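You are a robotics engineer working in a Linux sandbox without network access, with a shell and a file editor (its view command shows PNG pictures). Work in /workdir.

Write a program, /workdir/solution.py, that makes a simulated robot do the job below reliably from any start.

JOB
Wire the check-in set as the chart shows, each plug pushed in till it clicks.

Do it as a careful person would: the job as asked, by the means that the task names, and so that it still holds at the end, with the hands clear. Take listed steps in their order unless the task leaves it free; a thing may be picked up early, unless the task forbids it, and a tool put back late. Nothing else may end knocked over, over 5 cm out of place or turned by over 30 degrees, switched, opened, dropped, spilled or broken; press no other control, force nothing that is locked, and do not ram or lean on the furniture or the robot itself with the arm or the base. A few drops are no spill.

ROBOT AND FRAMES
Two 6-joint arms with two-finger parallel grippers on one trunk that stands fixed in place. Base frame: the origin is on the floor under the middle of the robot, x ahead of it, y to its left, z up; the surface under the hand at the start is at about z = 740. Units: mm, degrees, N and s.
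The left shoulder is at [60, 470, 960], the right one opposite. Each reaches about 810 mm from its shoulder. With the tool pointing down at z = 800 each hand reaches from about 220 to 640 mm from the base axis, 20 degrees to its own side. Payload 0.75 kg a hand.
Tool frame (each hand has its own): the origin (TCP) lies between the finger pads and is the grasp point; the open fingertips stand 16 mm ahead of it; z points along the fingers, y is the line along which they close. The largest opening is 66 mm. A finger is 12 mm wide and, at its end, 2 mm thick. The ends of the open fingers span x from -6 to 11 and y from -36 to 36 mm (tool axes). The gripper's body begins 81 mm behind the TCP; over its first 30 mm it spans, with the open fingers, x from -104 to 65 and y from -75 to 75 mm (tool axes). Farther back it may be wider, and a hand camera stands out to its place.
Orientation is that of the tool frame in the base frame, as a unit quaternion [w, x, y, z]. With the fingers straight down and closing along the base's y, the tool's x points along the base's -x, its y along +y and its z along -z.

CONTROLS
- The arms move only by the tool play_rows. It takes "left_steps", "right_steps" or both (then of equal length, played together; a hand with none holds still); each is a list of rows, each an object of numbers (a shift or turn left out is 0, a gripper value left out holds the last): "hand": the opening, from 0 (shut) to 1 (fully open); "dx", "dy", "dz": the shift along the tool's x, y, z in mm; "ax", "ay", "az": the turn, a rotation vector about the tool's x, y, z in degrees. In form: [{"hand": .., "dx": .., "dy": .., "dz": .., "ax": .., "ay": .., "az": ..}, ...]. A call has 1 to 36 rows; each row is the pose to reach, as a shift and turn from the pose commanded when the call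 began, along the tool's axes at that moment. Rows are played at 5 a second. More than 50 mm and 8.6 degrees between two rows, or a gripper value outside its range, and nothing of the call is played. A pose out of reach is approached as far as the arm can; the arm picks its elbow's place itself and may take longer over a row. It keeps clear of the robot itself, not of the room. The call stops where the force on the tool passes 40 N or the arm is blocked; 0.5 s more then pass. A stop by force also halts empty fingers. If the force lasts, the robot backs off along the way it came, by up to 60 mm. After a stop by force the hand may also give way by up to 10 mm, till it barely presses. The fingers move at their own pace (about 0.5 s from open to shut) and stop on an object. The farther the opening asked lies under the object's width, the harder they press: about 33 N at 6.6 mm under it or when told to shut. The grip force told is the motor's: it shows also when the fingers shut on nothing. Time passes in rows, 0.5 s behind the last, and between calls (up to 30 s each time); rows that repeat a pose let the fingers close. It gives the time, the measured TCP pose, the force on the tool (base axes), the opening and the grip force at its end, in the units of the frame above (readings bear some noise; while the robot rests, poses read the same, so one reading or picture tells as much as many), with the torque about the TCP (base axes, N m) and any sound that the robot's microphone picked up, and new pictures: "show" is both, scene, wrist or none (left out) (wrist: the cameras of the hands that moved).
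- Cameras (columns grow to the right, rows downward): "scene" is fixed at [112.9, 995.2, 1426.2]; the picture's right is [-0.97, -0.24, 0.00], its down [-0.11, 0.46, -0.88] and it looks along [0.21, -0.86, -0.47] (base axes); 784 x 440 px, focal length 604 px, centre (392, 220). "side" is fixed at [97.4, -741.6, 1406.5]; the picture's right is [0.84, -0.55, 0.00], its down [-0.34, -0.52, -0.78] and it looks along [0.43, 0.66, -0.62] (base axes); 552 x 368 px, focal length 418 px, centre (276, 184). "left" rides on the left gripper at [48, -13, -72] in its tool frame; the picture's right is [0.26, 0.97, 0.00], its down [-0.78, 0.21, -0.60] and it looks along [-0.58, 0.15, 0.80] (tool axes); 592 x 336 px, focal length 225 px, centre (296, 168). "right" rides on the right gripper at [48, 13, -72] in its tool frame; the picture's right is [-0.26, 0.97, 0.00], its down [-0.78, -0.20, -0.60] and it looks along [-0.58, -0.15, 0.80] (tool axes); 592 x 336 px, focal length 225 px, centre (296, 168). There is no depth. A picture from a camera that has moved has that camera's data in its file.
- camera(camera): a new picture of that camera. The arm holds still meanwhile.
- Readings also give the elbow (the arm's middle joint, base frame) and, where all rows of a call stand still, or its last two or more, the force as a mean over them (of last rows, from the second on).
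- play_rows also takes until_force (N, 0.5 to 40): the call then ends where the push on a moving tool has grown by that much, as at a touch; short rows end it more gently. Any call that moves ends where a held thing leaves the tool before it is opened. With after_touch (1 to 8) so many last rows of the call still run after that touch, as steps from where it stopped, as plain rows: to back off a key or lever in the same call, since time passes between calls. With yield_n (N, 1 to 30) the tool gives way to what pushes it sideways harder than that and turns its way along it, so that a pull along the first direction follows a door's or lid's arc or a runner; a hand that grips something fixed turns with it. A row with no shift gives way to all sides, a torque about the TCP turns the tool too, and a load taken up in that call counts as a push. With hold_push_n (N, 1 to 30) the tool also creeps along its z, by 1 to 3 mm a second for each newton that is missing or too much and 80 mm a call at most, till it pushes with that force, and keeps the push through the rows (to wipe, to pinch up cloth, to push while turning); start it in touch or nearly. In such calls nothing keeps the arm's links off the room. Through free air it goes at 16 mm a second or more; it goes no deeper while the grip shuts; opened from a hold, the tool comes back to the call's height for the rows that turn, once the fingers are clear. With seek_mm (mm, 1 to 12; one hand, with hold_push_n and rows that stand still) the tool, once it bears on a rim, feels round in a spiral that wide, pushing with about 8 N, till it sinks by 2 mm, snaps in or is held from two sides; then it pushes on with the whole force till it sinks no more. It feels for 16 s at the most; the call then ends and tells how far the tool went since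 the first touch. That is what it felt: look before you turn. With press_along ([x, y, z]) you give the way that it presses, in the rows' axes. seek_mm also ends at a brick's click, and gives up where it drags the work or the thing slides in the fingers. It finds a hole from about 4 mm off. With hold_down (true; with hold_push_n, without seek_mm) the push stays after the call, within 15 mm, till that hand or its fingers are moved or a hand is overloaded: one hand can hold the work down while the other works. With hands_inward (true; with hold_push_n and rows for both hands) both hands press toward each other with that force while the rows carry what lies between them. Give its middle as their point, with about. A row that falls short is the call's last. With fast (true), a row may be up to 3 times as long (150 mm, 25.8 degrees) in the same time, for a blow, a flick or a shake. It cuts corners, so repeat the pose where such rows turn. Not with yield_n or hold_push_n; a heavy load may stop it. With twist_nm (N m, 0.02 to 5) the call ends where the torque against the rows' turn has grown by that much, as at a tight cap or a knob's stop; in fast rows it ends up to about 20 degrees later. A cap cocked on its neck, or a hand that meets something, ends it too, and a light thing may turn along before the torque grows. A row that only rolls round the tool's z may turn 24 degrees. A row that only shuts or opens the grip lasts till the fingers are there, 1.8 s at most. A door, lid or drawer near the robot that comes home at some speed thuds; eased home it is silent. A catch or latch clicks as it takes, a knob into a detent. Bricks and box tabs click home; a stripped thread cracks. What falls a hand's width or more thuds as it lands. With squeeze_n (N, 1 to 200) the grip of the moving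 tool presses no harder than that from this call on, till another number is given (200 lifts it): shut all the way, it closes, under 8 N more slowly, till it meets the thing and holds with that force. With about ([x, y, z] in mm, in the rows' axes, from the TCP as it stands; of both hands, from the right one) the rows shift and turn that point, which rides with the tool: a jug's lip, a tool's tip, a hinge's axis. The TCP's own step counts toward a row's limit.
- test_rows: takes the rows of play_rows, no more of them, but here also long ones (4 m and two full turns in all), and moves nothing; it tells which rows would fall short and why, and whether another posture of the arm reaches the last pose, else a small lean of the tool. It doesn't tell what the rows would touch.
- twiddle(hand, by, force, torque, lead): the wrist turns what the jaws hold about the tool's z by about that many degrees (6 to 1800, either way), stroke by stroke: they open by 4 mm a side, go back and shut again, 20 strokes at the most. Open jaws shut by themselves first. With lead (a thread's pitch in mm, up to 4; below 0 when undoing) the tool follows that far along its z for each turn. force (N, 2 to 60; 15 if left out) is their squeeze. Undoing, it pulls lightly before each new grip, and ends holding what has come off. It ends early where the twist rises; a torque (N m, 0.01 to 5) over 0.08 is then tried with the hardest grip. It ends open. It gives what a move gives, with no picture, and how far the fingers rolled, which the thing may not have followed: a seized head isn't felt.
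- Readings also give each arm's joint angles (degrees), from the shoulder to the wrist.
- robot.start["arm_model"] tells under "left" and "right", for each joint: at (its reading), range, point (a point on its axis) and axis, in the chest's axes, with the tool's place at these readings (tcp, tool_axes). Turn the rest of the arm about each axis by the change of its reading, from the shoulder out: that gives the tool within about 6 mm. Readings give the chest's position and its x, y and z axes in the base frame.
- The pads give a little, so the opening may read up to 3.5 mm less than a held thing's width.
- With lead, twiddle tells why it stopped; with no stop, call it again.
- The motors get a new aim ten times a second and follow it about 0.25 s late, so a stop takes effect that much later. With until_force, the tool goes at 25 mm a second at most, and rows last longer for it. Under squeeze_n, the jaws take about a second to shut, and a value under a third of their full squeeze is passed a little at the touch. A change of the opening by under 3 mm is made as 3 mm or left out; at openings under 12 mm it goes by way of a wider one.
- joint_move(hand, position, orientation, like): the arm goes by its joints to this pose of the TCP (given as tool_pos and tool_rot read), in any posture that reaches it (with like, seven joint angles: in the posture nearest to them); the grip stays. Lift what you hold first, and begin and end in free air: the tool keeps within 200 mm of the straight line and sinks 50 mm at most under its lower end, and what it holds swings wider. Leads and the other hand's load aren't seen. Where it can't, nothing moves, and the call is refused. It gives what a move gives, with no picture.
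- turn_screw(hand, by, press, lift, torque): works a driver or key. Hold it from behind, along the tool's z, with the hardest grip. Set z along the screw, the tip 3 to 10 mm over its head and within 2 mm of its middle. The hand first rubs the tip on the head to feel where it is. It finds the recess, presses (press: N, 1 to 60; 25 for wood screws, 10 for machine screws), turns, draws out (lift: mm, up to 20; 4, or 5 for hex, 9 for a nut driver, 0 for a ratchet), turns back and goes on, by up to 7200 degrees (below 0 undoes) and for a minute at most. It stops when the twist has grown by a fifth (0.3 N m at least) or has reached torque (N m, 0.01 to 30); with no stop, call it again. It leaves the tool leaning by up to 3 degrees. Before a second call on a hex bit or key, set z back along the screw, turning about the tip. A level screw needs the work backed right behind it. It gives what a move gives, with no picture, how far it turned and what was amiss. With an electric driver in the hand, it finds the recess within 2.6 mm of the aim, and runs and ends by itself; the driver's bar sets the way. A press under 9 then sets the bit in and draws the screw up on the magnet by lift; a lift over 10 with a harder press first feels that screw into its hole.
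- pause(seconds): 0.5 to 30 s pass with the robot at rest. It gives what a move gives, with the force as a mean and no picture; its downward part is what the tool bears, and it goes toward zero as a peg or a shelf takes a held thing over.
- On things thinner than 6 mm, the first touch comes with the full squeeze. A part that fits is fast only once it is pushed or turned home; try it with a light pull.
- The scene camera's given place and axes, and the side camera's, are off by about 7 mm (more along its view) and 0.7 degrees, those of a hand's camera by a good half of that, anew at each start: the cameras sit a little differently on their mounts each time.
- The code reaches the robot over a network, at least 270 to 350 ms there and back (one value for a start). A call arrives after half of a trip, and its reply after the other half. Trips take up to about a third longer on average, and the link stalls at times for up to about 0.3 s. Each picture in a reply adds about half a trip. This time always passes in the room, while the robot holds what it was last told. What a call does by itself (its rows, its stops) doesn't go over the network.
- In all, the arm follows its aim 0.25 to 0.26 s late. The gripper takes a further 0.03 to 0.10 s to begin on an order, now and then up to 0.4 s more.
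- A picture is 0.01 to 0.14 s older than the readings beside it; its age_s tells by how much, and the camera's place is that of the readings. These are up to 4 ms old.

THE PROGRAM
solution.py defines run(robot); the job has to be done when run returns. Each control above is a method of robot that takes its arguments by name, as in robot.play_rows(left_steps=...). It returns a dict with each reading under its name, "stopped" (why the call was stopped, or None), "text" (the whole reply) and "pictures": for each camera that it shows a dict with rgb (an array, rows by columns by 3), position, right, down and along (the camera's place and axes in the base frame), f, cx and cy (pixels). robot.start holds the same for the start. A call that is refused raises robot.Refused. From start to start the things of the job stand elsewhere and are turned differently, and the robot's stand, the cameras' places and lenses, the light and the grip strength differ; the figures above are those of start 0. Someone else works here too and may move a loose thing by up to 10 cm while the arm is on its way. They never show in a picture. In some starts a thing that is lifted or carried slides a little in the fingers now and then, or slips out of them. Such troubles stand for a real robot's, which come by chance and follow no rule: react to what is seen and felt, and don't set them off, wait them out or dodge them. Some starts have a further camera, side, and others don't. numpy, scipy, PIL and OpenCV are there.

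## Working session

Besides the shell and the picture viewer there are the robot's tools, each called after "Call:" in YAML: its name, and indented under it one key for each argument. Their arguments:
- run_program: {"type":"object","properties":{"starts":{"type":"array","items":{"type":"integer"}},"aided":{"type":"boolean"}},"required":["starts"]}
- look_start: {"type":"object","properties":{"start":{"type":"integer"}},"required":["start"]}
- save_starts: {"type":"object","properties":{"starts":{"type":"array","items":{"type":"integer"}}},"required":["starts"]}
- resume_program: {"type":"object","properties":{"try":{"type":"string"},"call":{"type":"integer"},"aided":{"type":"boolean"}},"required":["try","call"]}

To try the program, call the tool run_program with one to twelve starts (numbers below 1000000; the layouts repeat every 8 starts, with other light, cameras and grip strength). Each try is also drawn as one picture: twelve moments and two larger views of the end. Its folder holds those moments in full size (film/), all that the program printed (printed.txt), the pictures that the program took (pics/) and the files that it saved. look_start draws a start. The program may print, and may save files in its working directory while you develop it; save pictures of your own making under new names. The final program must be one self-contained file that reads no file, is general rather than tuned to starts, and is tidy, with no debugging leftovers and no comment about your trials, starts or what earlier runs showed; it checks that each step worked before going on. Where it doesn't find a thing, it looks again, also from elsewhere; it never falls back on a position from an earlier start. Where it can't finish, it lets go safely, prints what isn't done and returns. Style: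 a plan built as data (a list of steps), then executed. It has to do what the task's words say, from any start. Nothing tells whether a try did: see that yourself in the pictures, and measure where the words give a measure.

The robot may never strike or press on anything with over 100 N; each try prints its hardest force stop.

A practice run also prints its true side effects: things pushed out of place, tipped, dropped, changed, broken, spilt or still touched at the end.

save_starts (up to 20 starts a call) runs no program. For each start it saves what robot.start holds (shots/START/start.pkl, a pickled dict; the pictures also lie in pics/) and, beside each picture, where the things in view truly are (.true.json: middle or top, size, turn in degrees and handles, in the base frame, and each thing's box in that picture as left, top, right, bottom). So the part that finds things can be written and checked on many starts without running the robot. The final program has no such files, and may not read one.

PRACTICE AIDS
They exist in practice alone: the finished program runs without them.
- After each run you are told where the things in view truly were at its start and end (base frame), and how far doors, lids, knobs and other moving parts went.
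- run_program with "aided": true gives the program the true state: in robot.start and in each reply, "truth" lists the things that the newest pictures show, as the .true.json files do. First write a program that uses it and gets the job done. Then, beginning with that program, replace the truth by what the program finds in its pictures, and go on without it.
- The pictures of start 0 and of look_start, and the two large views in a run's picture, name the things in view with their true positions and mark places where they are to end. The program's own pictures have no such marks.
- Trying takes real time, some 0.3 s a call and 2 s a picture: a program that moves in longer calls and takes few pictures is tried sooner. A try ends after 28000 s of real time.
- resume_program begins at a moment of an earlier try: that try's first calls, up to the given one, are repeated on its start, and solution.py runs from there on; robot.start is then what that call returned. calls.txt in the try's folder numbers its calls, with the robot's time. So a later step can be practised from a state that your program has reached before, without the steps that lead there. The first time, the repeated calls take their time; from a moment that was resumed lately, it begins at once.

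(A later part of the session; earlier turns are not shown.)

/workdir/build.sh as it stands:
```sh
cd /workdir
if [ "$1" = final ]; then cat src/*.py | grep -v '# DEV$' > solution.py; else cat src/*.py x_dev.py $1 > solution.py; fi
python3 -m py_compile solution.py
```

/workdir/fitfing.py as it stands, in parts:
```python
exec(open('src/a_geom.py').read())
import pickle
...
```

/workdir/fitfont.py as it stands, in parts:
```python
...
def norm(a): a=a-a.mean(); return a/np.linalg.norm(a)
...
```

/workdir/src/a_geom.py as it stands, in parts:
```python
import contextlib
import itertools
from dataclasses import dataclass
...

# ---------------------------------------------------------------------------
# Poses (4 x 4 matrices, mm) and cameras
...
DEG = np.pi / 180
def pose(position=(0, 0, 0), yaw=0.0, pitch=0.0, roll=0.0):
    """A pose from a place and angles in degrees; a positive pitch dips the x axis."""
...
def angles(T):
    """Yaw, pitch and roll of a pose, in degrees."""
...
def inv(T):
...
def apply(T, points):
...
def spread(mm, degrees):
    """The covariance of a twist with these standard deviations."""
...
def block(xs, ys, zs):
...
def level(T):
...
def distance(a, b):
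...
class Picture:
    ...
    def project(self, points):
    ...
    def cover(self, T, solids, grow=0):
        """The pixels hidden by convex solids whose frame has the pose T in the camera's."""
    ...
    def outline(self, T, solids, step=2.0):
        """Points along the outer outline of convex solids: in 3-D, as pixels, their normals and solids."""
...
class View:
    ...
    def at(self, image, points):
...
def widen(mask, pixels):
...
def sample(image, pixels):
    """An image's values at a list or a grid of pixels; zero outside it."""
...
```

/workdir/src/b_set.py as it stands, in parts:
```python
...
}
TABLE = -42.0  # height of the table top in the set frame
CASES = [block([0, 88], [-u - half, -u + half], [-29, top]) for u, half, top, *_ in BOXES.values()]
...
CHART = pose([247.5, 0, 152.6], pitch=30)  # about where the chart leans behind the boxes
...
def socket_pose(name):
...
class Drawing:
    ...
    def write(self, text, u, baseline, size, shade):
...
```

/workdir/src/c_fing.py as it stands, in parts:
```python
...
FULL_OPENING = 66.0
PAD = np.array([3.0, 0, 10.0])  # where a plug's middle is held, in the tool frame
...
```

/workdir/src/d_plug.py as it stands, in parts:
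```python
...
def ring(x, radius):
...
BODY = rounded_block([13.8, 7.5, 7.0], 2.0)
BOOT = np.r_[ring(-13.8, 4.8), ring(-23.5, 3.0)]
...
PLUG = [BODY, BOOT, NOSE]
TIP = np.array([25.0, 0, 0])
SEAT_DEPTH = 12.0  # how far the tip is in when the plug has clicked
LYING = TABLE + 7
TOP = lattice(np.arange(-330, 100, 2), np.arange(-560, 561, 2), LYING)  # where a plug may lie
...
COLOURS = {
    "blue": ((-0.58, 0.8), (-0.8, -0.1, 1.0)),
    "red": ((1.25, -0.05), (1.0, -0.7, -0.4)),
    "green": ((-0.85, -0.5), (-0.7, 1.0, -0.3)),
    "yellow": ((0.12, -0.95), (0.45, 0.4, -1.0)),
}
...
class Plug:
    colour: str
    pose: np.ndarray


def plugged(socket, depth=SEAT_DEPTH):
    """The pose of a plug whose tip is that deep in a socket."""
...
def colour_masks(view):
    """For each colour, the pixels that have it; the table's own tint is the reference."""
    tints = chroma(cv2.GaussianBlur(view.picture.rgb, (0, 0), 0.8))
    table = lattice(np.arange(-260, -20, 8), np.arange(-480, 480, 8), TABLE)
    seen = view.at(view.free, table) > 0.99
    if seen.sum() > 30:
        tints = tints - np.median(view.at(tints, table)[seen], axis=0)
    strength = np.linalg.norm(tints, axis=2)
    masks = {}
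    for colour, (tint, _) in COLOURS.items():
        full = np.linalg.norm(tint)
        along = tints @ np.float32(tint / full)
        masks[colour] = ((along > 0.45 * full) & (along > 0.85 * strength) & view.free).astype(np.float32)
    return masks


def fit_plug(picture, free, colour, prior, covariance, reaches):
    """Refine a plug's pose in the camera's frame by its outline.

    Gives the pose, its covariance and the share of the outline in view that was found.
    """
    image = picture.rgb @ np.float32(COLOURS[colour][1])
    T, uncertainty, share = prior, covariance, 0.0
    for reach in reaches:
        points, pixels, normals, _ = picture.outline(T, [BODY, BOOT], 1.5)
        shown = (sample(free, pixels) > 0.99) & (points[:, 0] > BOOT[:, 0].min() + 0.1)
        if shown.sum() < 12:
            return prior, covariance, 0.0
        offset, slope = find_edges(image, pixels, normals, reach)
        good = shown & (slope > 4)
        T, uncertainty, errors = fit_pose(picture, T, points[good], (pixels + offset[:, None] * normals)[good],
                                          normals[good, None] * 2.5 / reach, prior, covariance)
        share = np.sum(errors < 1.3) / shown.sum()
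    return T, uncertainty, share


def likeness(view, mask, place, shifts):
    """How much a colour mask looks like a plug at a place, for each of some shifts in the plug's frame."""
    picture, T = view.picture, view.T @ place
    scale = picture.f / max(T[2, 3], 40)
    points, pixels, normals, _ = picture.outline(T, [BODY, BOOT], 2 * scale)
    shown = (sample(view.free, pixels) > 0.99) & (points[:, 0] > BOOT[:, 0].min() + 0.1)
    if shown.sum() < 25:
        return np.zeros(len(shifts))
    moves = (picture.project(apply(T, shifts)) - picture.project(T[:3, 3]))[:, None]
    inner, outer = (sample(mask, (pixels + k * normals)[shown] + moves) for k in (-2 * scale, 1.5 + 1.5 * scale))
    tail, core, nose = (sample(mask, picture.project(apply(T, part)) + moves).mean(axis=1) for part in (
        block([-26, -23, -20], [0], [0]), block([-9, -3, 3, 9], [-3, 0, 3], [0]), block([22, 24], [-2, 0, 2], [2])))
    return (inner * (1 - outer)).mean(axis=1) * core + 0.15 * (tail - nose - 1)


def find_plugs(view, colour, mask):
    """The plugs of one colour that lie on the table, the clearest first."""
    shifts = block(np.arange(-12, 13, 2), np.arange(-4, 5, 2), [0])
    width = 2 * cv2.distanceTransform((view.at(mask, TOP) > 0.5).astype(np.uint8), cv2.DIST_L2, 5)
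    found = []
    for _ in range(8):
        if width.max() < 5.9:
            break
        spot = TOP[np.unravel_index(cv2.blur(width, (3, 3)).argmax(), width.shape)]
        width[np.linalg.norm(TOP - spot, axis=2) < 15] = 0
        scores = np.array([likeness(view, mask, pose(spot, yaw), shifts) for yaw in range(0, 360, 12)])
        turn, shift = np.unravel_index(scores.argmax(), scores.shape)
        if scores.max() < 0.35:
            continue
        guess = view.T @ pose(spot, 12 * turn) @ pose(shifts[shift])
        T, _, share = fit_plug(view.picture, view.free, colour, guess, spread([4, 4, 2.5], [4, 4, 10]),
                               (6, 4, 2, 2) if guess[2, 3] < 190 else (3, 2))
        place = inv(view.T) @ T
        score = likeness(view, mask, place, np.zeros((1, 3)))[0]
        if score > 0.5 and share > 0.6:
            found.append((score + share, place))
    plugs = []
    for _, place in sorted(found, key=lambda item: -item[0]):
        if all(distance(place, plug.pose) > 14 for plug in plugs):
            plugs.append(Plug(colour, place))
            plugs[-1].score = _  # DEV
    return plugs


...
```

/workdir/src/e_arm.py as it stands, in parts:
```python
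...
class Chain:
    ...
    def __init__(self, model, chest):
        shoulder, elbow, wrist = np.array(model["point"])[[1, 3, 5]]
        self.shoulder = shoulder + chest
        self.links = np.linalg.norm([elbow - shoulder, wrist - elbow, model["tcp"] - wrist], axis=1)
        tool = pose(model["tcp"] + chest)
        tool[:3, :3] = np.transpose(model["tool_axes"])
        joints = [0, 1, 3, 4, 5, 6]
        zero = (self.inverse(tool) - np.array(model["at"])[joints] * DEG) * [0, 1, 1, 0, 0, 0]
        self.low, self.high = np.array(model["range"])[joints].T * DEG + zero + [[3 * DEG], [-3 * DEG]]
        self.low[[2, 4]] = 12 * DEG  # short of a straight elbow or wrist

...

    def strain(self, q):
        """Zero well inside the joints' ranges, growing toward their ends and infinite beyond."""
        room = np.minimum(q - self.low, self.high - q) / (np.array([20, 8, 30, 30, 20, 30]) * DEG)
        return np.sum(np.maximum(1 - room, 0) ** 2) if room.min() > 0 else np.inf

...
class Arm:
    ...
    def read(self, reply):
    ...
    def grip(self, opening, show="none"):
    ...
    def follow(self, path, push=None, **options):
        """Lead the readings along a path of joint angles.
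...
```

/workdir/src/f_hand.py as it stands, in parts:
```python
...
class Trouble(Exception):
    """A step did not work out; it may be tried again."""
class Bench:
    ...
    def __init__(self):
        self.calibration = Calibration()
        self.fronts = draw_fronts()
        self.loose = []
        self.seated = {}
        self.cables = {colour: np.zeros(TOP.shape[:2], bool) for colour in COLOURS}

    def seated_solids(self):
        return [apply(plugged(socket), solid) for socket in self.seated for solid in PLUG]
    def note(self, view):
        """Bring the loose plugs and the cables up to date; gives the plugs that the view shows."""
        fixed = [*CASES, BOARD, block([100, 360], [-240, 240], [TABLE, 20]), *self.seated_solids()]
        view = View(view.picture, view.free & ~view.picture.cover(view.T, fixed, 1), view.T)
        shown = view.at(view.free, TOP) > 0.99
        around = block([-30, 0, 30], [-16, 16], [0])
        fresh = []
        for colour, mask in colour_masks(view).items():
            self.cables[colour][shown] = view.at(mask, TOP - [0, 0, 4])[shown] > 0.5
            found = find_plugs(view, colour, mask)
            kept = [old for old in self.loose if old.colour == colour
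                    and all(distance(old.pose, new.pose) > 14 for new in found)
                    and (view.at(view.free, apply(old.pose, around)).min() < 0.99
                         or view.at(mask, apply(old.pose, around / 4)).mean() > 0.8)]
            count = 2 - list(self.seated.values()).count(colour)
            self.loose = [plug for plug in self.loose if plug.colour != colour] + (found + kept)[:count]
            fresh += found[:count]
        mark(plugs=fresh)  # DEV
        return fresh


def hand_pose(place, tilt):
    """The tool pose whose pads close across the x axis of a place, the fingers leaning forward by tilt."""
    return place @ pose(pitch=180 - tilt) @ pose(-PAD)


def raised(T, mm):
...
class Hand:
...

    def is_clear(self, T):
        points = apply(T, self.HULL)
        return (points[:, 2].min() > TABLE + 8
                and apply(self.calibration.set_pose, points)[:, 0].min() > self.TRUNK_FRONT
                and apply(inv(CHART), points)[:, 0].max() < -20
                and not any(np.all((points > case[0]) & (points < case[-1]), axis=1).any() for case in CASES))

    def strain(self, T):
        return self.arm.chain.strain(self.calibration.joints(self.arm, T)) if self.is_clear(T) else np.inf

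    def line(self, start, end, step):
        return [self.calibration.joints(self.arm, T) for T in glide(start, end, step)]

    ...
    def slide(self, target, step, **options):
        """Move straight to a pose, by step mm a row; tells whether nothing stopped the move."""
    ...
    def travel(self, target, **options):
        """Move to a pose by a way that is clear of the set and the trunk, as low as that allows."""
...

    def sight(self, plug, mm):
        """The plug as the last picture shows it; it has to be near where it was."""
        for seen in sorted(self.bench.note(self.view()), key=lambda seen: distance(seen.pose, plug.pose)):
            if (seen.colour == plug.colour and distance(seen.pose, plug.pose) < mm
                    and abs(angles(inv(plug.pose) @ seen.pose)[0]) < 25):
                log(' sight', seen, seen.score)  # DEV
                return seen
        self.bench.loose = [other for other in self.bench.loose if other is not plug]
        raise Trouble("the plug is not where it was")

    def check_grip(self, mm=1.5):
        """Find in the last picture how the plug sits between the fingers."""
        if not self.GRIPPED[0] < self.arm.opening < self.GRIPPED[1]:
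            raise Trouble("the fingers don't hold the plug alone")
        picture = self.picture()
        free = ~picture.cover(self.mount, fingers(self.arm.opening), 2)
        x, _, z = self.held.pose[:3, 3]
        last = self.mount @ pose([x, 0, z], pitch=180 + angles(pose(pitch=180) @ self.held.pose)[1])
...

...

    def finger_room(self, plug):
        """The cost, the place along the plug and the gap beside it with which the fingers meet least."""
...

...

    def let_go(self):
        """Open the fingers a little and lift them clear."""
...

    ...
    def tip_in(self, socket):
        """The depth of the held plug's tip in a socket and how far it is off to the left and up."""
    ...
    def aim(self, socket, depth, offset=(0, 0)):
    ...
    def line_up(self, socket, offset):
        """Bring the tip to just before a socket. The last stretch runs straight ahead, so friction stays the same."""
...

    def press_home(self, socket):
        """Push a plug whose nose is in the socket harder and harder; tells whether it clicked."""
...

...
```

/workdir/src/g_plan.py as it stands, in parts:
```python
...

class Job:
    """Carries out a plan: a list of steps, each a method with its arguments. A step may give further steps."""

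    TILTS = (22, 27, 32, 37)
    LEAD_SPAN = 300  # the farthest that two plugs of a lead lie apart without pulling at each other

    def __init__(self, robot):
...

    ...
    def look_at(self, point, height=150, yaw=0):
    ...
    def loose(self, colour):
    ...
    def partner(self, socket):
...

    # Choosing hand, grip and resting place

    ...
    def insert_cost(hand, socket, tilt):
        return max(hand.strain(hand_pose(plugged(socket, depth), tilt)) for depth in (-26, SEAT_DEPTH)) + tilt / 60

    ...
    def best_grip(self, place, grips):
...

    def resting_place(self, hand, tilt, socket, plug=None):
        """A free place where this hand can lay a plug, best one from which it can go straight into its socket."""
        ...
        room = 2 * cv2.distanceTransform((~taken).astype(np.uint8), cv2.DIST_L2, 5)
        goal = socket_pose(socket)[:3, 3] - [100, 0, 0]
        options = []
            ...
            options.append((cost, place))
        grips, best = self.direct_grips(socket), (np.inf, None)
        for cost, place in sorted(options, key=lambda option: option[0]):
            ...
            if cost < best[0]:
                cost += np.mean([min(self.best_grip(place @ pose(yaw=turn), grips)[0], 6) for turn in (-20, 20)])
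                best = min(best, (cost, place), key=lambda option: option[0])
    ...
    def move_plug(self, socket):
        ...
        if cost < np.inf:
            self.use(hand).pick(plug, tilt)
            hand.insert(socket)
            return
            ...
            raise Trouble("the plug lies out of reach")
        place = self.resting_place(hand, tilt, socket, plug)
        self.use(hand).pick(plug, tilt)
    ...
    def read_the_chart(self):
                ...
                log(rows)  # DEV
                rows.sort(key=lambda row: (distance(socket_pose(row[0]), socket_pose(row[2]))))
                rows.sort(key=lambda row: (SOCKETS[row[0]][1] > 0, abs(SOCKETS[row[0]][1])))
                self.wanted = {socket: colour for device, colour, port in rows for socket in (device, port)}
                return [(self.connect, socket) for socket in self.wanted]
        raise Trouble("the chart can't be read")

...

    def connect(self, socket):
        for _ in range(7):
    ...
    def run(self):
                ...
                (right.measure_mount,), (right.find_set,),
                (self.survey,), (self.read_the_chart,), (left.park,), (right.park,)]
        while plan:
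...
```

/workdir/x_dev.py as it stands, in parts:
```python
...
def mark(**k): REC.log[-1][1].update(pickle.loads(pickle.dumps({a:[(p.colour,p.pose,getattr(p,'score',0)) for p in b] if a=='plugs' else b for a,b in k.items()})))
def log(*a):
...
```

View /workdir/v/a.png

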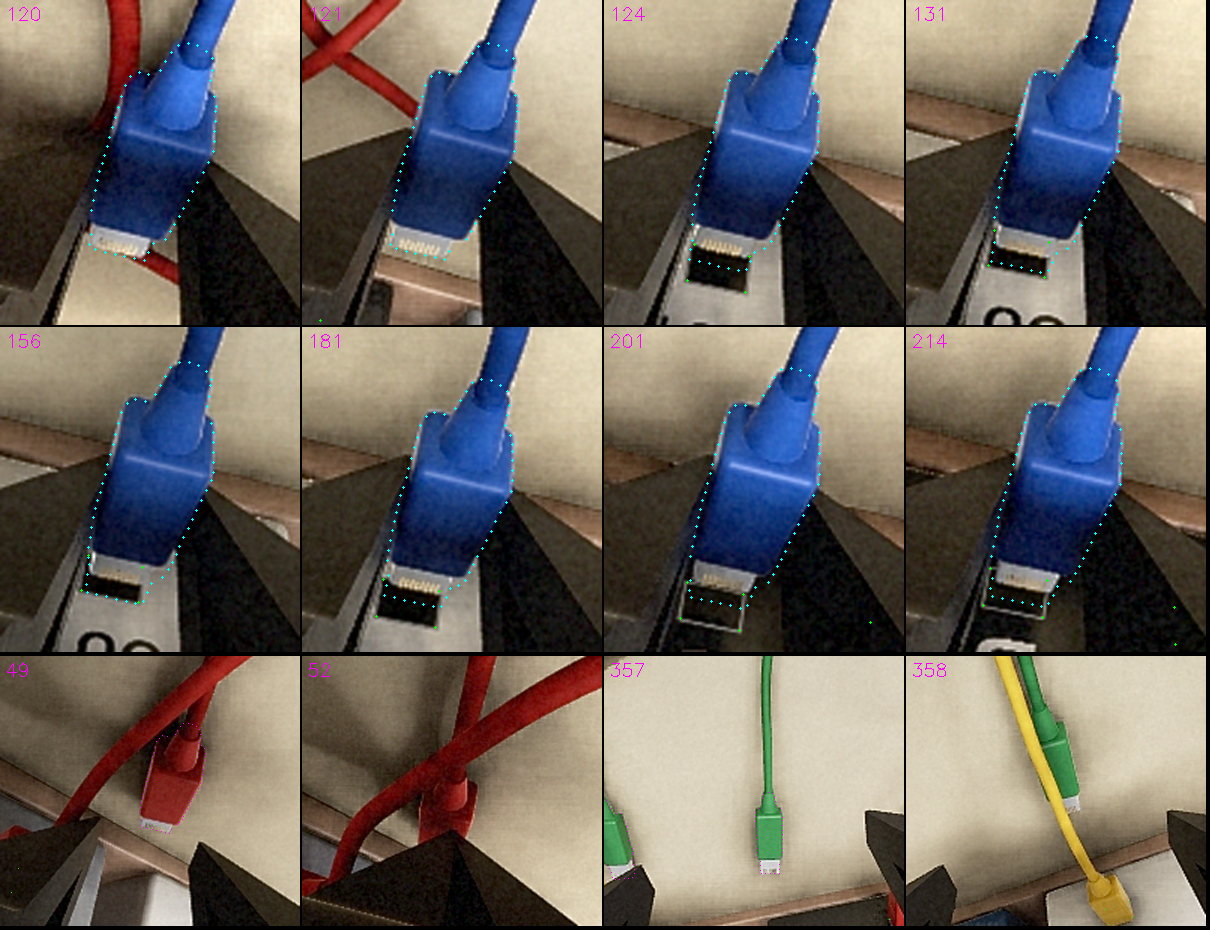

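```bash
cd /workdir && cat > ed.py <<'E'
def edit(f,*pairs):
    f='/workdir/src/'+f; s=open(f).read()
    for p in pairs:
        if len(p)==2:
            assert s.count(p[0])==1,(s.count(p[0]),p[0]); s=s.replace(*p)
        else:
            assert s.count(p[0])==1,(s.count(p[0]),p[0]); i=s.index(p[0]); j=s.index(p[1],i+1) if p[1] else len(s); s=s[:i]+p[2]+s[j:]
    open(f,'w').write(s)
E
python3 - <<'E'
from ed import edit
edit('b_set.py',("TABLE = -42.0","TABLE = -41.5"))
edit('e_arm.py',("self.low[[2, 4]] = 12 * DEG","self.low[[2, 4]] = 12 * DEG, 10 * DEG"))
edit('d_plug.py',("SEAT_DEPTH = 12.0","SEAT_DEPTH = 11.0"),
("    pose: np.ndarray\n","    pose: np.ndarray\n    doubt: np.ndarray = None  # the covariance of its place\n"),
("    image = picture.rgb @ np.float32(COLOURS[colour][1])","    image = np.maximum(picture.rgb @ np.float32(COLOURS[colour][1]), 0)"),
("def likeness","# ------",'''def likeness(view, mask, place, shifts):
    """How much a colour mask looks like a plug at a place, for each of some shifts in the plug's frame.

    The mask is 1 where the colour is, -1 where it is not and 0 where the view is blocked.
    """
    picture, T = view.picture, view.T @ place
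    scale = picture.f / max(T[2, 3], 40)
    points, pixels, normals, _ = picture.outline(T, [BODY, BOOT], 2 * scale)
    rim = points[:, 0] > BOOT[:, 0].min() + 0.1
    if rim.sum() < 22:
        return np.zeros(len(shifts))
    moves = (picture.project(apply(T, shifts)) - picture.project(T[:3, 3]))[:, None]
    inner, outer = (sample(mask, (pixels + k * normals)[rim] + moves) for k in (-2 * scale, 1.5 + 1.5 * scale))
    tail, core, nose = (sample(mask, picture.project(apply(T, part)) + moves) for part in (
        block([-26, -23, -20], [0], [0]), block([-9, -3, 3, 9], [-4, 0, 4], [0]), block([22, 24], [-2, 0, 2], [2])))
    edge = (np.maximum(inner, 0) * np.maximum(-outer, 0)).mean(axis=1) / (0.25 + 0.75 * abs(inner * outer).mean(axis=1))
    return edge * (core >= 0).mean(axis=1) + 0.075 * (tail.mean(axis=1) - nose.mean(axis=1) - 2)


def find_plugs(view, masks, colour, hints):
    """The plugs of one colour that lie on the table, the clearest first; hints are likely places."""
    free = view.free & ~widen(np.any([mask for name, mask in masks.items() if name != colour], axis=0), 1)
    mask = np.float32(free * np.where(masks[colour], 1, -1))
    width = 2 * cv2.distanceTransform((view.at(mask, TOP) > 0).astype(np.uint8), cv2.DIST_L2, 5)
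    width = cv2.blur(width, (3, 3))
    spots = []
    while width.max() > 4 and len(spots) < 10:
        spots.append(TOP[np.unravel_index(width.argmax(), width.shape)])
        width[np.linalg.norm(TOP - spots[-1], axis=2) < 15] = 0
    shifts = block(np.arange(-12, 13, 2), np.arange(-4, 5, 2), [0])
    found = []
    for spot in spots + [hint for hint in hints if all(np.linalg.norm(hint - spot) > 5 for spot in spots)]:
        scores = np.array([likeness(view, mask, pose(spot, yaw), shifts) for yaw in range(0, 360, 12)])
        turn, shift = np.unravel_index(scores.argmax(), scores.shape)
        if scores.max() < 0.35:
            continue
        guess = view.T @ pose(spot, 12 * turn) @ pose(shifts[shift])
        T, _, share = fit_plug(view.picture, free, colour, guess, spread([4, 4, 2], [4, 3, 10]),
                               (6, 4, 2, 2) if guess[2, 3] < 190 else (3, 2))
        place = inv(view.T) @ T
        score = likeness(view, mask, place, np.zeros((1, 3)))[0]
        if score > 0.45 and share > 0.6:
            found.append((score + share, place))
    plugs = []
    for _, place in sorted(found, key=lambda item: -item[0]):
        if all(distance(place, plug.pose) > 14 for plug in plugs):
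            plugs.append(Plug(colour, place))
            plugs[-1].score = _  # DEV
    return plugs


def settle_range(plug, view, earlier):
    """A picture tells a plug's bearing well and its range poorly: take that from the table or an earlier sight."""
    place = plug.pose[:3, 3]
    ray = place - inv(view.T)[:3, 3]
    expected, doubt = np.r_[place[:2], LYING], np.diag([50, 50, 1.5]) ** 2
    for old in earlier:
        if old.doubt is not None and np.linalg.norm(np.cross(old.pose[:3, 3] - place, ray)) < 4 * np.linalg.norm(ray):
            expected, doubt = old.pose[:3, 3], old.doubt + 0.5 * np.eye(3)
    gain = doubt @ np.linalg.inv(doubt + 0.04 ** 2 * np.outer(ray, ray) + 0.005 ** 2 * (ray @ ray) * np.eye(3))
    plug.pose[:3, 3], plug.doubt = expected + gain @ (place - expected), doubt - gain @ doubt


def cable_path(one, other):
    """Points of the curve that a lead takes between two plug poses, seen from above."""
    t = np.linspace(0, 1, 60)[:, None]
    for reach in range(20, 400, 10):
        a, b, c, d = (apply(end, [-back, 0, 0])[:2] for end, back in ((one, 0), (one, reach), (other, reach), (other, 0)))
        path = (1 - t) ** 3 * a + 3 * t * (1 - t) ** 2 * b + 3 * t ** 2 * (1 - t) * c + t ** 3 * d
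        if np.linalg.norm(np.diff(path, axis=0), axis=1).sum() > LEAD_LENGTH:
            break
    return path


'''),
("LYING =","LEAD_LENGTH = 390\nLEAD_SPAN = 305  # the farthest that a lead's plugs lie apart without pulling at each other\nLYING ="),
("((along > 0.45 * full) & (along > 0.85 * strength) & view.free).astype(np.float32)","(along > 0.45 * full) & (along > 0.85 * strength) & view.free"),
)
edit('f_hand.py',
("for colour in COLOURS}\n","for colour in COLOURS}\n        self.recent = []  # views with their colour masks, since anything was last touched\n"),
("        fresh = []\n","def hand_pose",'''        masks, fresh = colour_masks(view), []
        self.recent = self.recent[-2:] + [(view, masks)]
        for colour, mask in masks.items():
            self.cables[colour][shown] = view.at(mask, TOP)[shown] > 0.5
            known = [plug for plug in self.loose if plug.colour == colour]
            count = 2 - list(self.seated.values()).count(colour)
            found = find_plugs(view, masks, colour, [plug.pose[:3, 3] for plug in known])[:count] if count else []
            for plug in found:
                settle_range(plug, view, known)
            kept = [old for old in known if all(distance(old.pose, new.pose) > 14 for new in found)
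                    and (view.at(view.free, apply(old.pose, around)).min() < 0.99
                         or view.at(mask, apply(old.pose, around / 3)).mean() > 0.6)]
            self.loose = [plug for plug in self.loose if plug.colour != colour] + (found + kept)[:count]
            fresh += found
        mark(plugs=fresh)  # DEV
        return fresh

    def obstacles(self, plug):
        """Points around a plug, in its level frame, where all recent views allow for a cable or another plug."""
        points = block(np.arange(-75, 76, 2.5), np.arange(-65, 66, 2.5), np.arange(-4.5, 42, 3))
        places = apply(level(plug.pose), points)
        own = [*PLUG, np.r_[ring(-23, 4), ring(-60, 12)]]
        taken = np.zeros(len(points), bool)
        for colour in COLOURS:
            seen, denied = np.zeros(len(points)), np.zeros(len(points), bool)
            for view, masks in self.recent:
                free = view.free & ~(view.picture.cover(view.T @ plug.pose, own, 4) & masks[plug.colour])
                coloured = widen(masks[colour] & free, 2)
                seen += view.at(coloured, places) > 0.5
                denied |= view.at(free & ~coloured, places) > 0.5
            taken |= (seen >= min(2, len(self.recent))) & ~denied
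        return points[taken]


'''),
("    def is_clear","    def strain",'''    def is_clear(self, T):
        """Whether the hand keeps off the table, the trunk, the chart, the boxes and the seated plugs."""
        points = apply(T, self.HULL)
        x, y, z = apply(inv(T), np.concatenate([np.zeros((0, 3)), *self.bench.seated_solids()])).T
        up = 16 - z
        return (points[:, 2].min() > TABLE + 8
                and apply(self.calibration.set_pose, points)[:, 0].min() > self.TRUNK_FRONT
                and apply(inv(CHART), points)[:, 0].max() < -20
                and not any(np.all((points > case[0]) & (points < case[-1]), axis=1).any() for case in CASES)
                and not np.any((up > 0) & (x > -3 - 0.37 * up) & (x < 12 + 0.2 * up) & (abs(y) < 18 + 0.4 * up)))

'''),
("    def sight","    def check_grip",'''    def sight(self, plug, mm):
        """The plug as the last picture shows it, if it is near where it was."""
        for seen in sorted(self.bench.note(self.view()), key=lambda seen: distance(seen.pose, plug.pose)):
            if (seen.colour == plug.colour and distance(seen.pose, plug.pose) < mm
                    and abs(angles(inv(plug.pose) @ seen.pose)[0]) < 25):
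                log(' sight', seen, seen.score)  # DEV
                return seen
        if plug not in self.bench.loose:
            raise Trouble("the plug is not where it was")
        log(' sight hidden')  # DEV
        return plug

'''),
("    def finger_room","    def let_go",'''    def way_in(self, place, tilt, obstacles, goal):
        """A shift from a plug's place to where hand and plug can pass up and down without catching a cable."""
        above = obstacles[obstacles[:, 2] > 6, :2]
        toward = apply(inv(place), goal)[:2]
        options = []
        for shift in block(range(-40, 41, 5), range(-35, 36, 5), [0]):
            room = np.linalg.norm(np.maximum(abs(above - shift[:2] - [2, 0]) - [23, 9], 0), axis=1).min(initial=9)
            length = np.linalg.norm(shift)
            options.append((max(0, 1 - room / 6) * 1.5 + (length - 0.4 * shift[:2] @ toward / np.hypot(*toward)) / 50, shift))
        for cost, shift in sorted(options, key=lambda option: option[0]):
            there = place @ pose(shift)
            if not shift.any() or (apply(there, TIP)[0] < -8 and all(
                    self.strain(raised(hand_pose(there, tilt), height)) < np.inf for height in (5, 30, 60))):
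                log(' way', cost, shift, len(above))  # DEV
                return shift

    @staticmethod
    def finger_room(obstacles):
        """The place along a plug, the gap beside it and the height at which the fingers meet least."""
        x, y, z = obstacles[obstacles[:, 2] < 6].T
        options = []
        for ahead, gap, height in itertools.product((-2, -5, -8, 1), (7, 5, 3), (1.5, 5)):
            met = np.sum((abs(x - ahead) < 8) & (abs(y) < 11 + gap) & (z > height - 6.5))
            options.append((0.03 * met + 0.03 * abs(ahead + 2) + 1 / gap + 0.1 * height, ahead, gap, height))
        log(' room', min(options))  # DEV
        return min(options)[1:]

    def pick(self, plug, tilt, goal):
        """Take a plug off the table. Shut fingers go in first where a cable hangs near it, to push that aside."""
        self.travel(raised(hand_pose(level(plug.pose), tilt), 75) @ pose([15, 0, 0]), opening=FULL_OPENING, show="wrist")
        plug = self.sight(plug, 15)
        obstacles = self.bench.obstacles(plug)
        mark(obst=apply(level(plug.pose), obstacles))  # DEV
        shift = self.way_in(level(plug.pose), tilt, obstacles, goal)
        ahead, gap, height = self.finger_room(obstacles)
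        crowded = shift.any() or np.all(abs(obstacles - [-8, 0, 26]) < [24, 22, 20], axis=1).any()

        def over(up, aside=(0, 0, 0)):
            return hand_pose(level(plug.pose) @ pose(np.add(aside, [ahead, 0, up])), tilt)

        if crowded:
            self.slide(over(60, shift), 12, opening=2)
            self.slide(over(15, shift), 8)
            self.slide(over(15), 5)
        self.slide(over(16), 10, opening=15 + 2 * gap, show="wrist")
        plug = self.sight(plug, 10)
        if abs(apply(inv(over(16)) @ self.tool, PAD)[1]) > gap / 3:
            self.slide(over(16), 3)
        self.bench.recent = []
        if not self.slide(over(height), 3, push=np.zeros(3)):
            raise Trouble("the fingers can't get down to the plug")
        self.held = Plug(plug.colour, inv(self.tool) @ plug.pose)
        log(' land', self.held.pose[:3, 3], (inv(over(height)) @ plug.pose)[:3, 3])  # DEV
        self.bench.loose.remove(plug)
        self.arm.grip(0, show="wrist")
        self.check_grip(2)
        if shift.any():
            self.slide(over(height + 5, shift), 6)
        self.slide(over(self.CARRY_HEIGHT - LYING, shift), 10)

'''),
("    def press_home",None,'''    def press_home(self, socket, offset):
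        """Push a plug in, harder and harder as long as its nose enters; tells whether it clicked."""
        clicked = False
        for force, entered in ((2, 1.5), (9, 3.8), (16, 4), (23, 4), (30, 4)):
            went = self.slide(self.aim(socket, SEAT_DEPTH, offset), 1.5, push=force * self.calibration.set_pose[:3, 0])
            log('  push', force, self.tip_in(socket), self.arm.reply[self.arm.side + "_wrist_force"], self.arm.reply.get("heard"))  # DEV
            depth, *offset = self.tip_in(socket)
            clicked = "heard" in self.arm.reply and depth > SEAT_DEPTH - 3
            if clicked or not went or depth < entered:
                break
        self.arm.heading[:] = 0
        self.arm.follow([self.arm.q], push=np.zeros(3))
        return clicked

    def insert(self, socket):
        self.travel(self.aim(socket, -26, (0, self.CARRY_HEIGHT - 6)))
        for offset in ((0, 0.2), (0, 1.2), (1.4, 0.8), (-1.4, 0.8), (0, -1.2), (0, 2.4)):
            self.line_up(socket, offset)
            if self.press_home(socket, offset):
                self.bench.seated[socket] = self.held.colour
                self.let_go()
                return
        self.slide(self.aim(socket, -26), 5)
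        raise Trouble("the plug won't go into the socket")


'''))
edit('g_plan.py',
("    TILTS = (22, 27, 32, 37)\n    LEAD_SPAN = 300  # the farthest that two plugs of a lead lie apart without pulling at each other\n","    TILTS = (18, 22, 27, 32, 37)\n"),
("class Job:",'''def best_order(plugs, partner):
    """The order of sockets in which the plugs still to be taken lie least under the leads already moved.

    plugs gives the pose of the plug meant for each socket; partner gives the socket at a lead's other end.
    """
    def end(socket, done):
        if socket in done:
            return plugged(socket)
        pull = plugged(partner(socket))[:3, 3] - plugs[socket][:3, 3]
        drag = max(0, 1 - LEAD_SPAN / np.linalg.norm(pull)) if partner(socket) in done else 0
        return pose(drag * pull) @ plugs[socket]

    @functools.cache
    def cable(socket, both):
        return cable_path(plugged(socket), end(partner(socket), {socket, partner(socket)} if both else {socket}))

    def cost(socket, done):
        place = end(socket, done)
        total = distance(place, plugs[socket]) / 80
        for other in done:
            gaps = np.linalg.norm(cable(other, partner(other) in done)[:36] - place[:2, 3], axis=1)
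            total += max(0, 1 - gaps.min() / 45) + 6 * max(0, 1 - gaps[2] / 55)
        return total

    @functools.cache
    def finish(done):
        ways = [(cost(socket, done) + finish(done | {socket})[0], [socket, *finish(done | {socket})[1]])
                for socket in plugs if socket not in done]
        return min(ways, default=(0, []))

    log('order', *finish(frozenset()))  # DEV
    return finish(frozenset())[1]


class Job:'''),
("    def find_plug","    # Choosing",'''    def side_of(self, socket):
        """1 if a socket is the left one of its lead's two, else -1."""
        return np.sign(socket_pose(socket)[1, 3] - socket_pose(self.partner(socket))[1, 3])

    def plug_for(self, socket):
        """Of a lead's loose plugs, the one that gets to a socket without crossing the other."""
        return max(self.loose(self.wanted[socket]), default=None,
                   key=lambda plug: self.side_of(socket) * apply(plug.pose, [-40, 0, 0])[1])

    def find_plug(self, socket):
        """The loose plug that is meant for a socket, as just seen from above."""
        colour = self.wanted[socket]
        count = 1 if self.partner(socket) in self.bench.seated else 2
        places = list(block([-70, -190], range(-420, 421, 120), [LYING]))
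        for _ in range(len(places)):
            plug = self.plug_for(socket)
            if len(self.loose(colour)) == count or plug and len(places) < 12:
                for aside in (0, 45, -45):
                    seen = self.look_at(plug.pose[:3, 3] + [0, aside, 0], 110)
                    if self.plug_for(socket) in seen:
                        return self.plug_for(socket)
                    if self.plug_for(socket) is not plug:
                        break
                else:
                    self.bench.loose.remove(plug)
            else:
                cable = np.r_[TOP[self.bench.cables[colour]], [socket_pose(socket)[:3, 3]]]
                places.sort(key=lambda place: np.exp(-np.linalg.norm(cable - place, axis=1) / 80).sum())
                self.look_at(places.pop(), 190)
        raise Trouble(f"no loose {colour} plug is in sight")

'''),
("SEAT_DEPTH)) + tilt / 60","SEAT_DEPTH)) + abs(tilt - 24) / 50"),
("        goal = socket_pose(socket)[:3, 3] - [100, 0, 0]","        grips, best",'''        side, options = self.side_of(socket), []
        for point in block(range(-190, -50, 15), range(-400, 401, 20), [LYING]):
            for yaw in side * np.array([-10, 10, 30, 50]):
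                place = pose(point, yaw)
                along = apply(place, block([-20, 0, 20], [0], [0]))
                cost = max(0, 1 - sample(room, (along - TOP[0, 0])[:, 1::-1] / 2).min() / 28) ** 2 * 3
                cost += (distance(place, plug.pose) + distance(place, plugged(socket, -80))) / 600
                for end in ends:
                    apart = side * (point[1] - end[1, 3])
                    cost += abs(side * yaw - min(apart / 4, 50)) / 50 + max(0, 70 - apart) / 20
                    cost += max(0, distance(place, end) - LEAD_SPAN) / 10
                options.append((cost, place))
'''),
("self.best_grip(place @ pose(yaw=turn), grips)[0], 6) for turn in (-20, 20)])","self.best_grip(sprung, grips)[0], 6) for sprung in (\n                    place, place @ pose([-15, 0, 0], 25 * side))])"),
("socket, plug=None)","socket, plug)"),
("pick(plug, tilt)\n            hand.insert","pick(plug, tilt, plugged(socket)[:3, 3])\n            hand.insert"),
("pick(plug, tilt)\n        hand.put","pick(plug, tilt, place[:3, 3])\n        hand.put"),
("                rows.sort(key=lambda row: (dist","        raise Trouble(\"the chart",'''                self.wanted = {socket: colour for device, colour, port in rows for socket in (device, port)}
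                return
'''),
("    def connect",'''    def plan_connections(self):
        plugs = {socket: self.plug_for(socket) or self.find_plug(socket) for socket in self.wanted}
        return [(self.connect, socket)
                for socket in best_order({socket: plug.pose for socket, plug in plugs.items()}, self.partner)]

    def connect'''),
("(self.survey,), (self.read_the_chart,),","(self.read_the_chart,), (self.survey,), (self.plan_connections,),"),
)
edit('a_geom.py',("import itertools","import functools\nimport itertools"))
E
sh build.sh
cat > lg.sh <<'E'
# usage: lg.sh run from to [pattern to drop]
awk -v a=${2:-0} -v b=${3:-9999} '$1>=a && $1<=b || $1!~/^[0-9]/' /workdir/runs/$1/log.txt | grep -v "${4:- held\| sight\| land\| room\| way 0.00}" | sed 's/(the readings.*)//; s/the force on the tool passed its limit//; s/  */ /g; s/np.float64//g' | cut -c1-170
E
```

```text
(no output)
```

Call:
run_program:
  starts: [1,2]
  aided: true

```text
start 1: the program ran to its end; ended at 136 s after 32 calls; force stops 0; side effects: none; picture: runs/010_start1/film.png
truly, at the start (base frame, mm): blue lead middle [286.0, 25.0, 743.0]; blue plug middle [404.0, 85.0, 747.0], turned -83.0 degrees; blue plug middle [415.0, -5.0, 747.0], turned -83.0 degrees; red lead middle [357.0, 224.0, 743.0]; red plug middle [470.0, 293.0, 747.0], turned -79.0 degrees; red plug middle [488.0, 204.0, 747.0], turned -79.0 degrees; yellow lead middle [310.0, -289.0, 743.0]; yellow plug middle [420.0, -214.0, 747.0], turned -76.0 degrees; yellow plug middle [442.0, -302.0, 747.0], turned -76.0 degrees; green lead middle [339.0, -98.0, 743.0]; green plug middle [471.0, -86.0, 747.0], turned -105.0 degrees; green plug middle [448.0, -173.0, 747.0], turned -105.0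 degrees
truly, at the end (base frame, mm): blue lead middle [286.0, 25.0, 743.0]; blue plug middle [404.0, 85.0, 747.0], turned -83.0 degrees; blue plug middle [415.0, -5.0, 747.0], turned -83.0 degrees; red lead middle [357.0, 224.0, 743.0]; red plug middle [470.0, 293.0, 747.0], turned -79.0 degrees; red plug middle [488.0, 204.0, 747.0], turned -79.0 degrees; yellow lead middle [310.0, -289.0, 743.0]; yellow plug middle [420.0, -214.0, 747.0], turned -76.0 degrees; yellow plug middle [442.0, -302.0, 747.0], turned -76.0 degrees; green lead middle [339.0, -98.0, 743.0]; green plug middle [471.0, -86.0, 747.0], turned -105.0 degrees; green plug middle [448.0, -173.0, 747.0], turned -105.0 degrees; wiring chart middle [797.0, -12.0, 933.0], turned -92.0 degrees
^^^^^^^^^^^^^^^^^^^^^^^^^^^^^^^
  File "solution.py", line 1177, in pick
    obstacles = self.bench.obstacles(plug)
  File "solution.py", line 958, in obstacles
    seen += view.at(coloured, places) > 0.5
            ~~~~~~~^^^^^^^^^^^^^^^^^^
  File "solution.py", line 138, in at
    return sample(image, self.picture.project(apply(self.T, points)))
  File "solution.py", line 152, in sample
    values = cv2.remap(image.astype(np.float32, copy=False), grid, None, cv2.INTER_LINEAR)
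cv2.error: OpenCV(4.12.0) /io/opencv/modules/imgproc/src/imgwarp.cpp:1713: error: (-215:Assertion failed) dst.cols < SHRT_MAX && dst.rows < SHRT_MAX && src.cols < SHRT_MAX && src.rows < SHRT_MAX in function 'remap'

start 2: the program ran to its end; ended at 115 s after 28 calls; force stops 0; side effects: none; picture: runs/010_start2/film.png
truly, at the start (base frame, mm): blue lead middle [330.0, 134.0, 738.0]; blue plug middle [447.0, 197.0, 742.0], turned -81.0 degrees; blue plug middle [461.0, 108.0, 742.0], turned -81.0 degrees; red lead middle [317.0, 275.0, 738.0]; red plug middle [436.0, 332.0, 742.0], turned -84.0 degrees; red plug middle [445.0, 242.0, 742.0], turned -84.0 degrees; yellow lead middle [371.0, -271.0, 738.0]; yellow plug middle [439.0, -157.0, 742.0], turned -50.0 degrees; yellow plug middle [496.0, -226.0, 742.0], turned -50.0 degrees; green lead middle [353.0, -106.0, 738.0]; green plug middle [429.0, 3.0, 742.0], turned -55.0 degrees; green plug middle [481.0, -71.0, 742.0], turned -55.0 degrees
truly, at the end (base frame, mm): blue lead middle [330.0, 134.0, 738.0]; blue plug middle [447.0, 197.0, 742.0], turned -81.0 degrees; blue plug middle [461.0, 108.0, 742.0], turned -81.0 degrees; red lead middle [317.0, 275.0, 738.0]; red plug middle [436.0, 332.0, 742.0], turned -84.0 degrees; red plug middle [445.0, 242.0, 742.0], turned -84.0 degrees; yellow lead middle [371.0, -271.0, 738.0]; yellow plug middle [439.0, -157.0, 742.0], turned -50.0 degrees; yellow plug middle [496.0, -226.0, 742.0], turned -50.0 degrees; green lead middle [353.0, -106.0, 738.0]; green plug middle [429.0, 3.0, 742.0], turned -55.0 degrees; green plug middle [481.0, -71.0, 742.0], turned -55.0 degrees; wiring chart middle [803.0, 79.0, 928.0], turned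 -84.0 degrees
^^^^^^^^^^^^^^^^^^^^^^^^^^^^^^^
  File "solution.py", line 1177, in pick
    obstacles = self.bench.obstacles(plug)
  File "solution.py", line 958, in obstacles
    seen += view.at(coloured, places) > 0.5
            ~~~~~~~^^^^^^^^^^^^^^^^^^
  File "solution.py", line 138, in at
    return sample(image, self.picture.project(apply(self.T, points)))
  File "solution.py", line 152, in sample
    values = cv2.remap(image.astype(np.float32, copy=False), grid, None, cv2.INTER_LINEAR)
cv2.error: OpenCV(4.12.0) /io/opencv/modules/imgproc/src/imgwarp.cpp:1713: error: (-215:Assertion failed) dst.cols < SHRT_MAX && dst.rows < SHRT_MAX && src.cols < SHRT_MAX && src.rows < SHRT_MAX in function 'remap'
```

```bash
cd /workdir && python3 - <<'E'
from ed import edit
edit('f_hand.py',("np.arange(-4.5, 42, 3))\n","np.linspace(-4.5, 40.5, 16))\n        points = points.reshape(-1, 16, 3)\n"),
("taken = np.zeros(len(points), bool)","taken = np.zeros(points.shape[:2], bool)"),
("np.zeros(len(points)), np.zeros(len(points), bool)","np.zeros(taken.shape), np.zeros_like(taken)"))
E
sh build.sh; wc -l src/*.py
```

```text
  200 src/a_geom.py
  234 src/b_set.py
   47 src/c_fing.py
  210 src/d_plug.py
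  210 src/e_arm.py
  365 src/f_hand.py
  231 src/g_plan.py
 1497 total
```

Call:
run_program:
  starts: [1]

```text
start 1: the program ran to its end; ended at 625 s after 230 calls; force stops 0; side effects: none; picture: runs/011_start1/film.png
truly, at the start (base frame, mm): blue lead middle [286.0, 25.0, 743.0]; blue plug middle [404.0, 85.0, 747.0], turned -83.0 degrees; blue plug middle [415.0, -5.0, 747.0], turned -83.0 degrees; red lead middle [357.0, 224.0, 743.0]; red plug middle [470.0, 293.0, 747.0], turned -79.0 degrees; red plug middle [488.0, 204.0, 747.0], turned -79.0 degrees; yellow lead middle [310.0, -289.0, 743.0]; yellow plug middle [420.0, -214.0, 747.0], turned -76.0 degrees; yellow plug middle [442.0, -302.0, 747.0], turned -76.0 degrees; green lead middle [339.0, -98.0, 743.0]; green plug middle [471.0, -86.0, 747.0], turned -105.0 degrees; green plug middle [448.0, -173.0, 747.0], turned -105.0 degrees
truly, at the end (base frame, mm): blue lead middle [414.0, 155.0, 763.0]; blue plug middle [525.0, 287.0, 782.0], turned -92.0 degrees; blue plug middle [515.0, 19.0, 782.0], turned -93.0 degrees; red lead middle [400.0, 82.0, 761.0]; red plug middle [520.0, 172.0, 782.0], turned -92.0 degrees; red plug middle [513.0, -23.0, 782.0], turned -95.0 degrees; yellow lead middle [402.0, -52.0, 762.0]; yellow plug middle [517.0, 63.0, 782.0], turned -91.0 degrees; yellow plug middle [509.0, -177.0, 782.0], turned -92.0 degrees; green lead middle [396.0, -175.0, 760.0]; green plug middle [512.0, -69.0, 782.0], turned -91.0 degrees; green plug middle [504.0, -292.0, 782.0], turned -93.0 degrees
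missing []
```

```bash
cd /workdir; sh lg.sh '011*'
```

```text
6 mount [ 50.5 -11.3 -71.8] 0.94
8 set 0.34 89
13 mount [ 51.5 12.9 -71. ] 0.99
15 set 0.40 91
22 chart 143 [0.8 1.1 0.4]
22 [('FIBRE MODEM', 'blue', 'B'), ('DOOR LOCK HUB', 'red', 'C'), ('NOISE METER', 'yellow', 'A'), ('CARD WRITER', 'green', 'D')]
30 blue[-128.1 82.9 -34.8][10 -1 9] blue[-113.1 -5.9 -34.6][ 8 1 -8] red[-69.5 293.4 -34.6][12 1 -4] red[-48.8 205.9 -34.3][12 1 -2] green[-55.6 -83.8 -34.4][-15 3 1] gre
30 order 1.50 ['B', 'A', 'C', 'CARD WRITER', 'D', 'DOOR LOCK HUB', 'FIBRE MODEM', 'NOISE METER']
31 B blue[-113.1 -5.7 -34.8][10 1 1] direct 0.07 left 27
40 lined [-5.2 0.8 0.3]
43 lined [-3.7 -0.2 0.7]
44 push 2 [ 6.6 -0.2 1. ] [-18.1, 16.8, 4.1] None
45 push 9 [8.5 0. 0.8] [-19.9, 15.7, 3.8] None
46 push 16 [11. 0.4 1. ] [-21.4, 12.6, 1.7] None
47 push 23 [13. 0.6 1. ] [-6.3, -14.9, -2.9] snap
52 A yellow[-101.3 -214.8 -34.5][16 1 -2] direct inf left 18
52 rest 1.95 [-115. -40. -34.5] -10.00
63 A yellow[-108.5 -35.7 -34.5][30 1 -1] direct inf left 18
63 rest 1.17 [-160. 0. -34.5] 30.00
77 A yellow[-159. 2.8 -34.5][45 1 0] direct 0.09 left 22
87 lined [-4.5 0.1 1.2]
90 lined [-3.3 -1.2 0.9]
93 lined [-3.9 0.1 1.2]
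94 push 2 [ 6.8 0.1 -0.2] [-18.7, 16.6, 7.1] None
95 push 9 [ 9.3 0.4 -0.2] [-7.5, -0.4, 6.9] None
96 push 16 [10.9 0.5 -0.1] [-25.0, 15.3, 4.2] None
97 push 23 [12.7 0.8 0.1] [-31.2, 14.5, 2.3] snap
101 C red[-48.3 205.5 -34.7][13 1 -2] direct 0.94 left 37
110 lined [-4.8 0.3 -0.8]
113 lined [-3.6 -0.7 2.3]
116 lined [-3.9 -0.5 1.6]
119 lined [-3.8 -1.1 1.4]
120 push 2 [ 5.6 -0.4 1. ] [-18.2, 21.1, 6.5] None
121 push 9 [ 7.9 -0.2 1.1] [-23.2, 22.5, 6.4] None
122 push 16 [10. 0. 1.] [-7.9, -9.1, -1.9] snap
128 CARD WRITER green[ -74.1 -171.7 -34.7][-13 0 0] direct 0.16 right 18
137 lined [-4.4 0.5 -1.1]
140 lined [-3.8 1.7 0.6]
143 lined [-4.4 1.8 0.3]
146 lined [-4. 0.9 0.4]
147 push 2 [7.1 0.1 0.1] [-11.5, -3.5, 6.8] None
148 push 9 [10.5 -0.3 0.3] [-18.3, -4.9, 5.3] snap
152 D green[-42.2 -80.9 -34.6][19 1 -4] direct 0.04 right 22
161 lined [-4.2 -1.5 -1. ]
164 lined [-2.5 2.7 1.6]
167 lined [-3.3 0.2 0.5]
168 push 2 [5.9 0.2 0.3] [-17.3, -13.3, 5.4] None
169 push 9 [ 8.5 -0.1 0.3] [-17.4, -9.5, 3.1] None
170 push 16 [11.8 -0.4 0.3] [-9.7, 2.7, 2.6] snap
175 DOOR LOCK HUB red[-67.9 288.3 -34.6][57 0 -1] direct 0.04 left 22
185 lined [-4.8 0.5 0.2]
186 push 2 [7.7 0.4 0.3] [-18.0, 10.5, 5.9] None
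187 push 9 [10.7 0.4 0.2] [-8.0, 0.4, 3.5] snap
191 FIBRE MODEM blue[-103.2 113.2 -34.6][26 1 -4] direct 0.17 left 18
200 lined [-4.9 0.2 -0. ]
201 push 2 [ 6.2 0.1 -0.3] [-13.4, 4.2, 7.3] None
202 push 9 [ 8.7 0.2 -0. ] [-22.1, 4.7, 6.8] None
203 push 16 [11.2 0.3 0. ] [-21.5, 5.5, 2.8] snap
208 NOISE METER yellow[-149.3 -261.5 -34.5][-86 2 2] direct 0.06 right 22
209 way 0.14 [ 0. -5. 0.] 171
222 lined [-3.9 0.6 0.5]
223 push 2 [ 6.5 -0. 0. ] [-15.5, -8.2, 6.3] None
224 push 9 [ 8.2 -0.4 -0.1] [-16.1, -3.9, 6.4] None
225 push 16 [10.6 -0.6 0. ] [-16.6, -3.5, 1.4] None
226 push 23 [12.7 -0.9 0. ] [-25.4, -5.6, 0.0] snap
cpu 45
```

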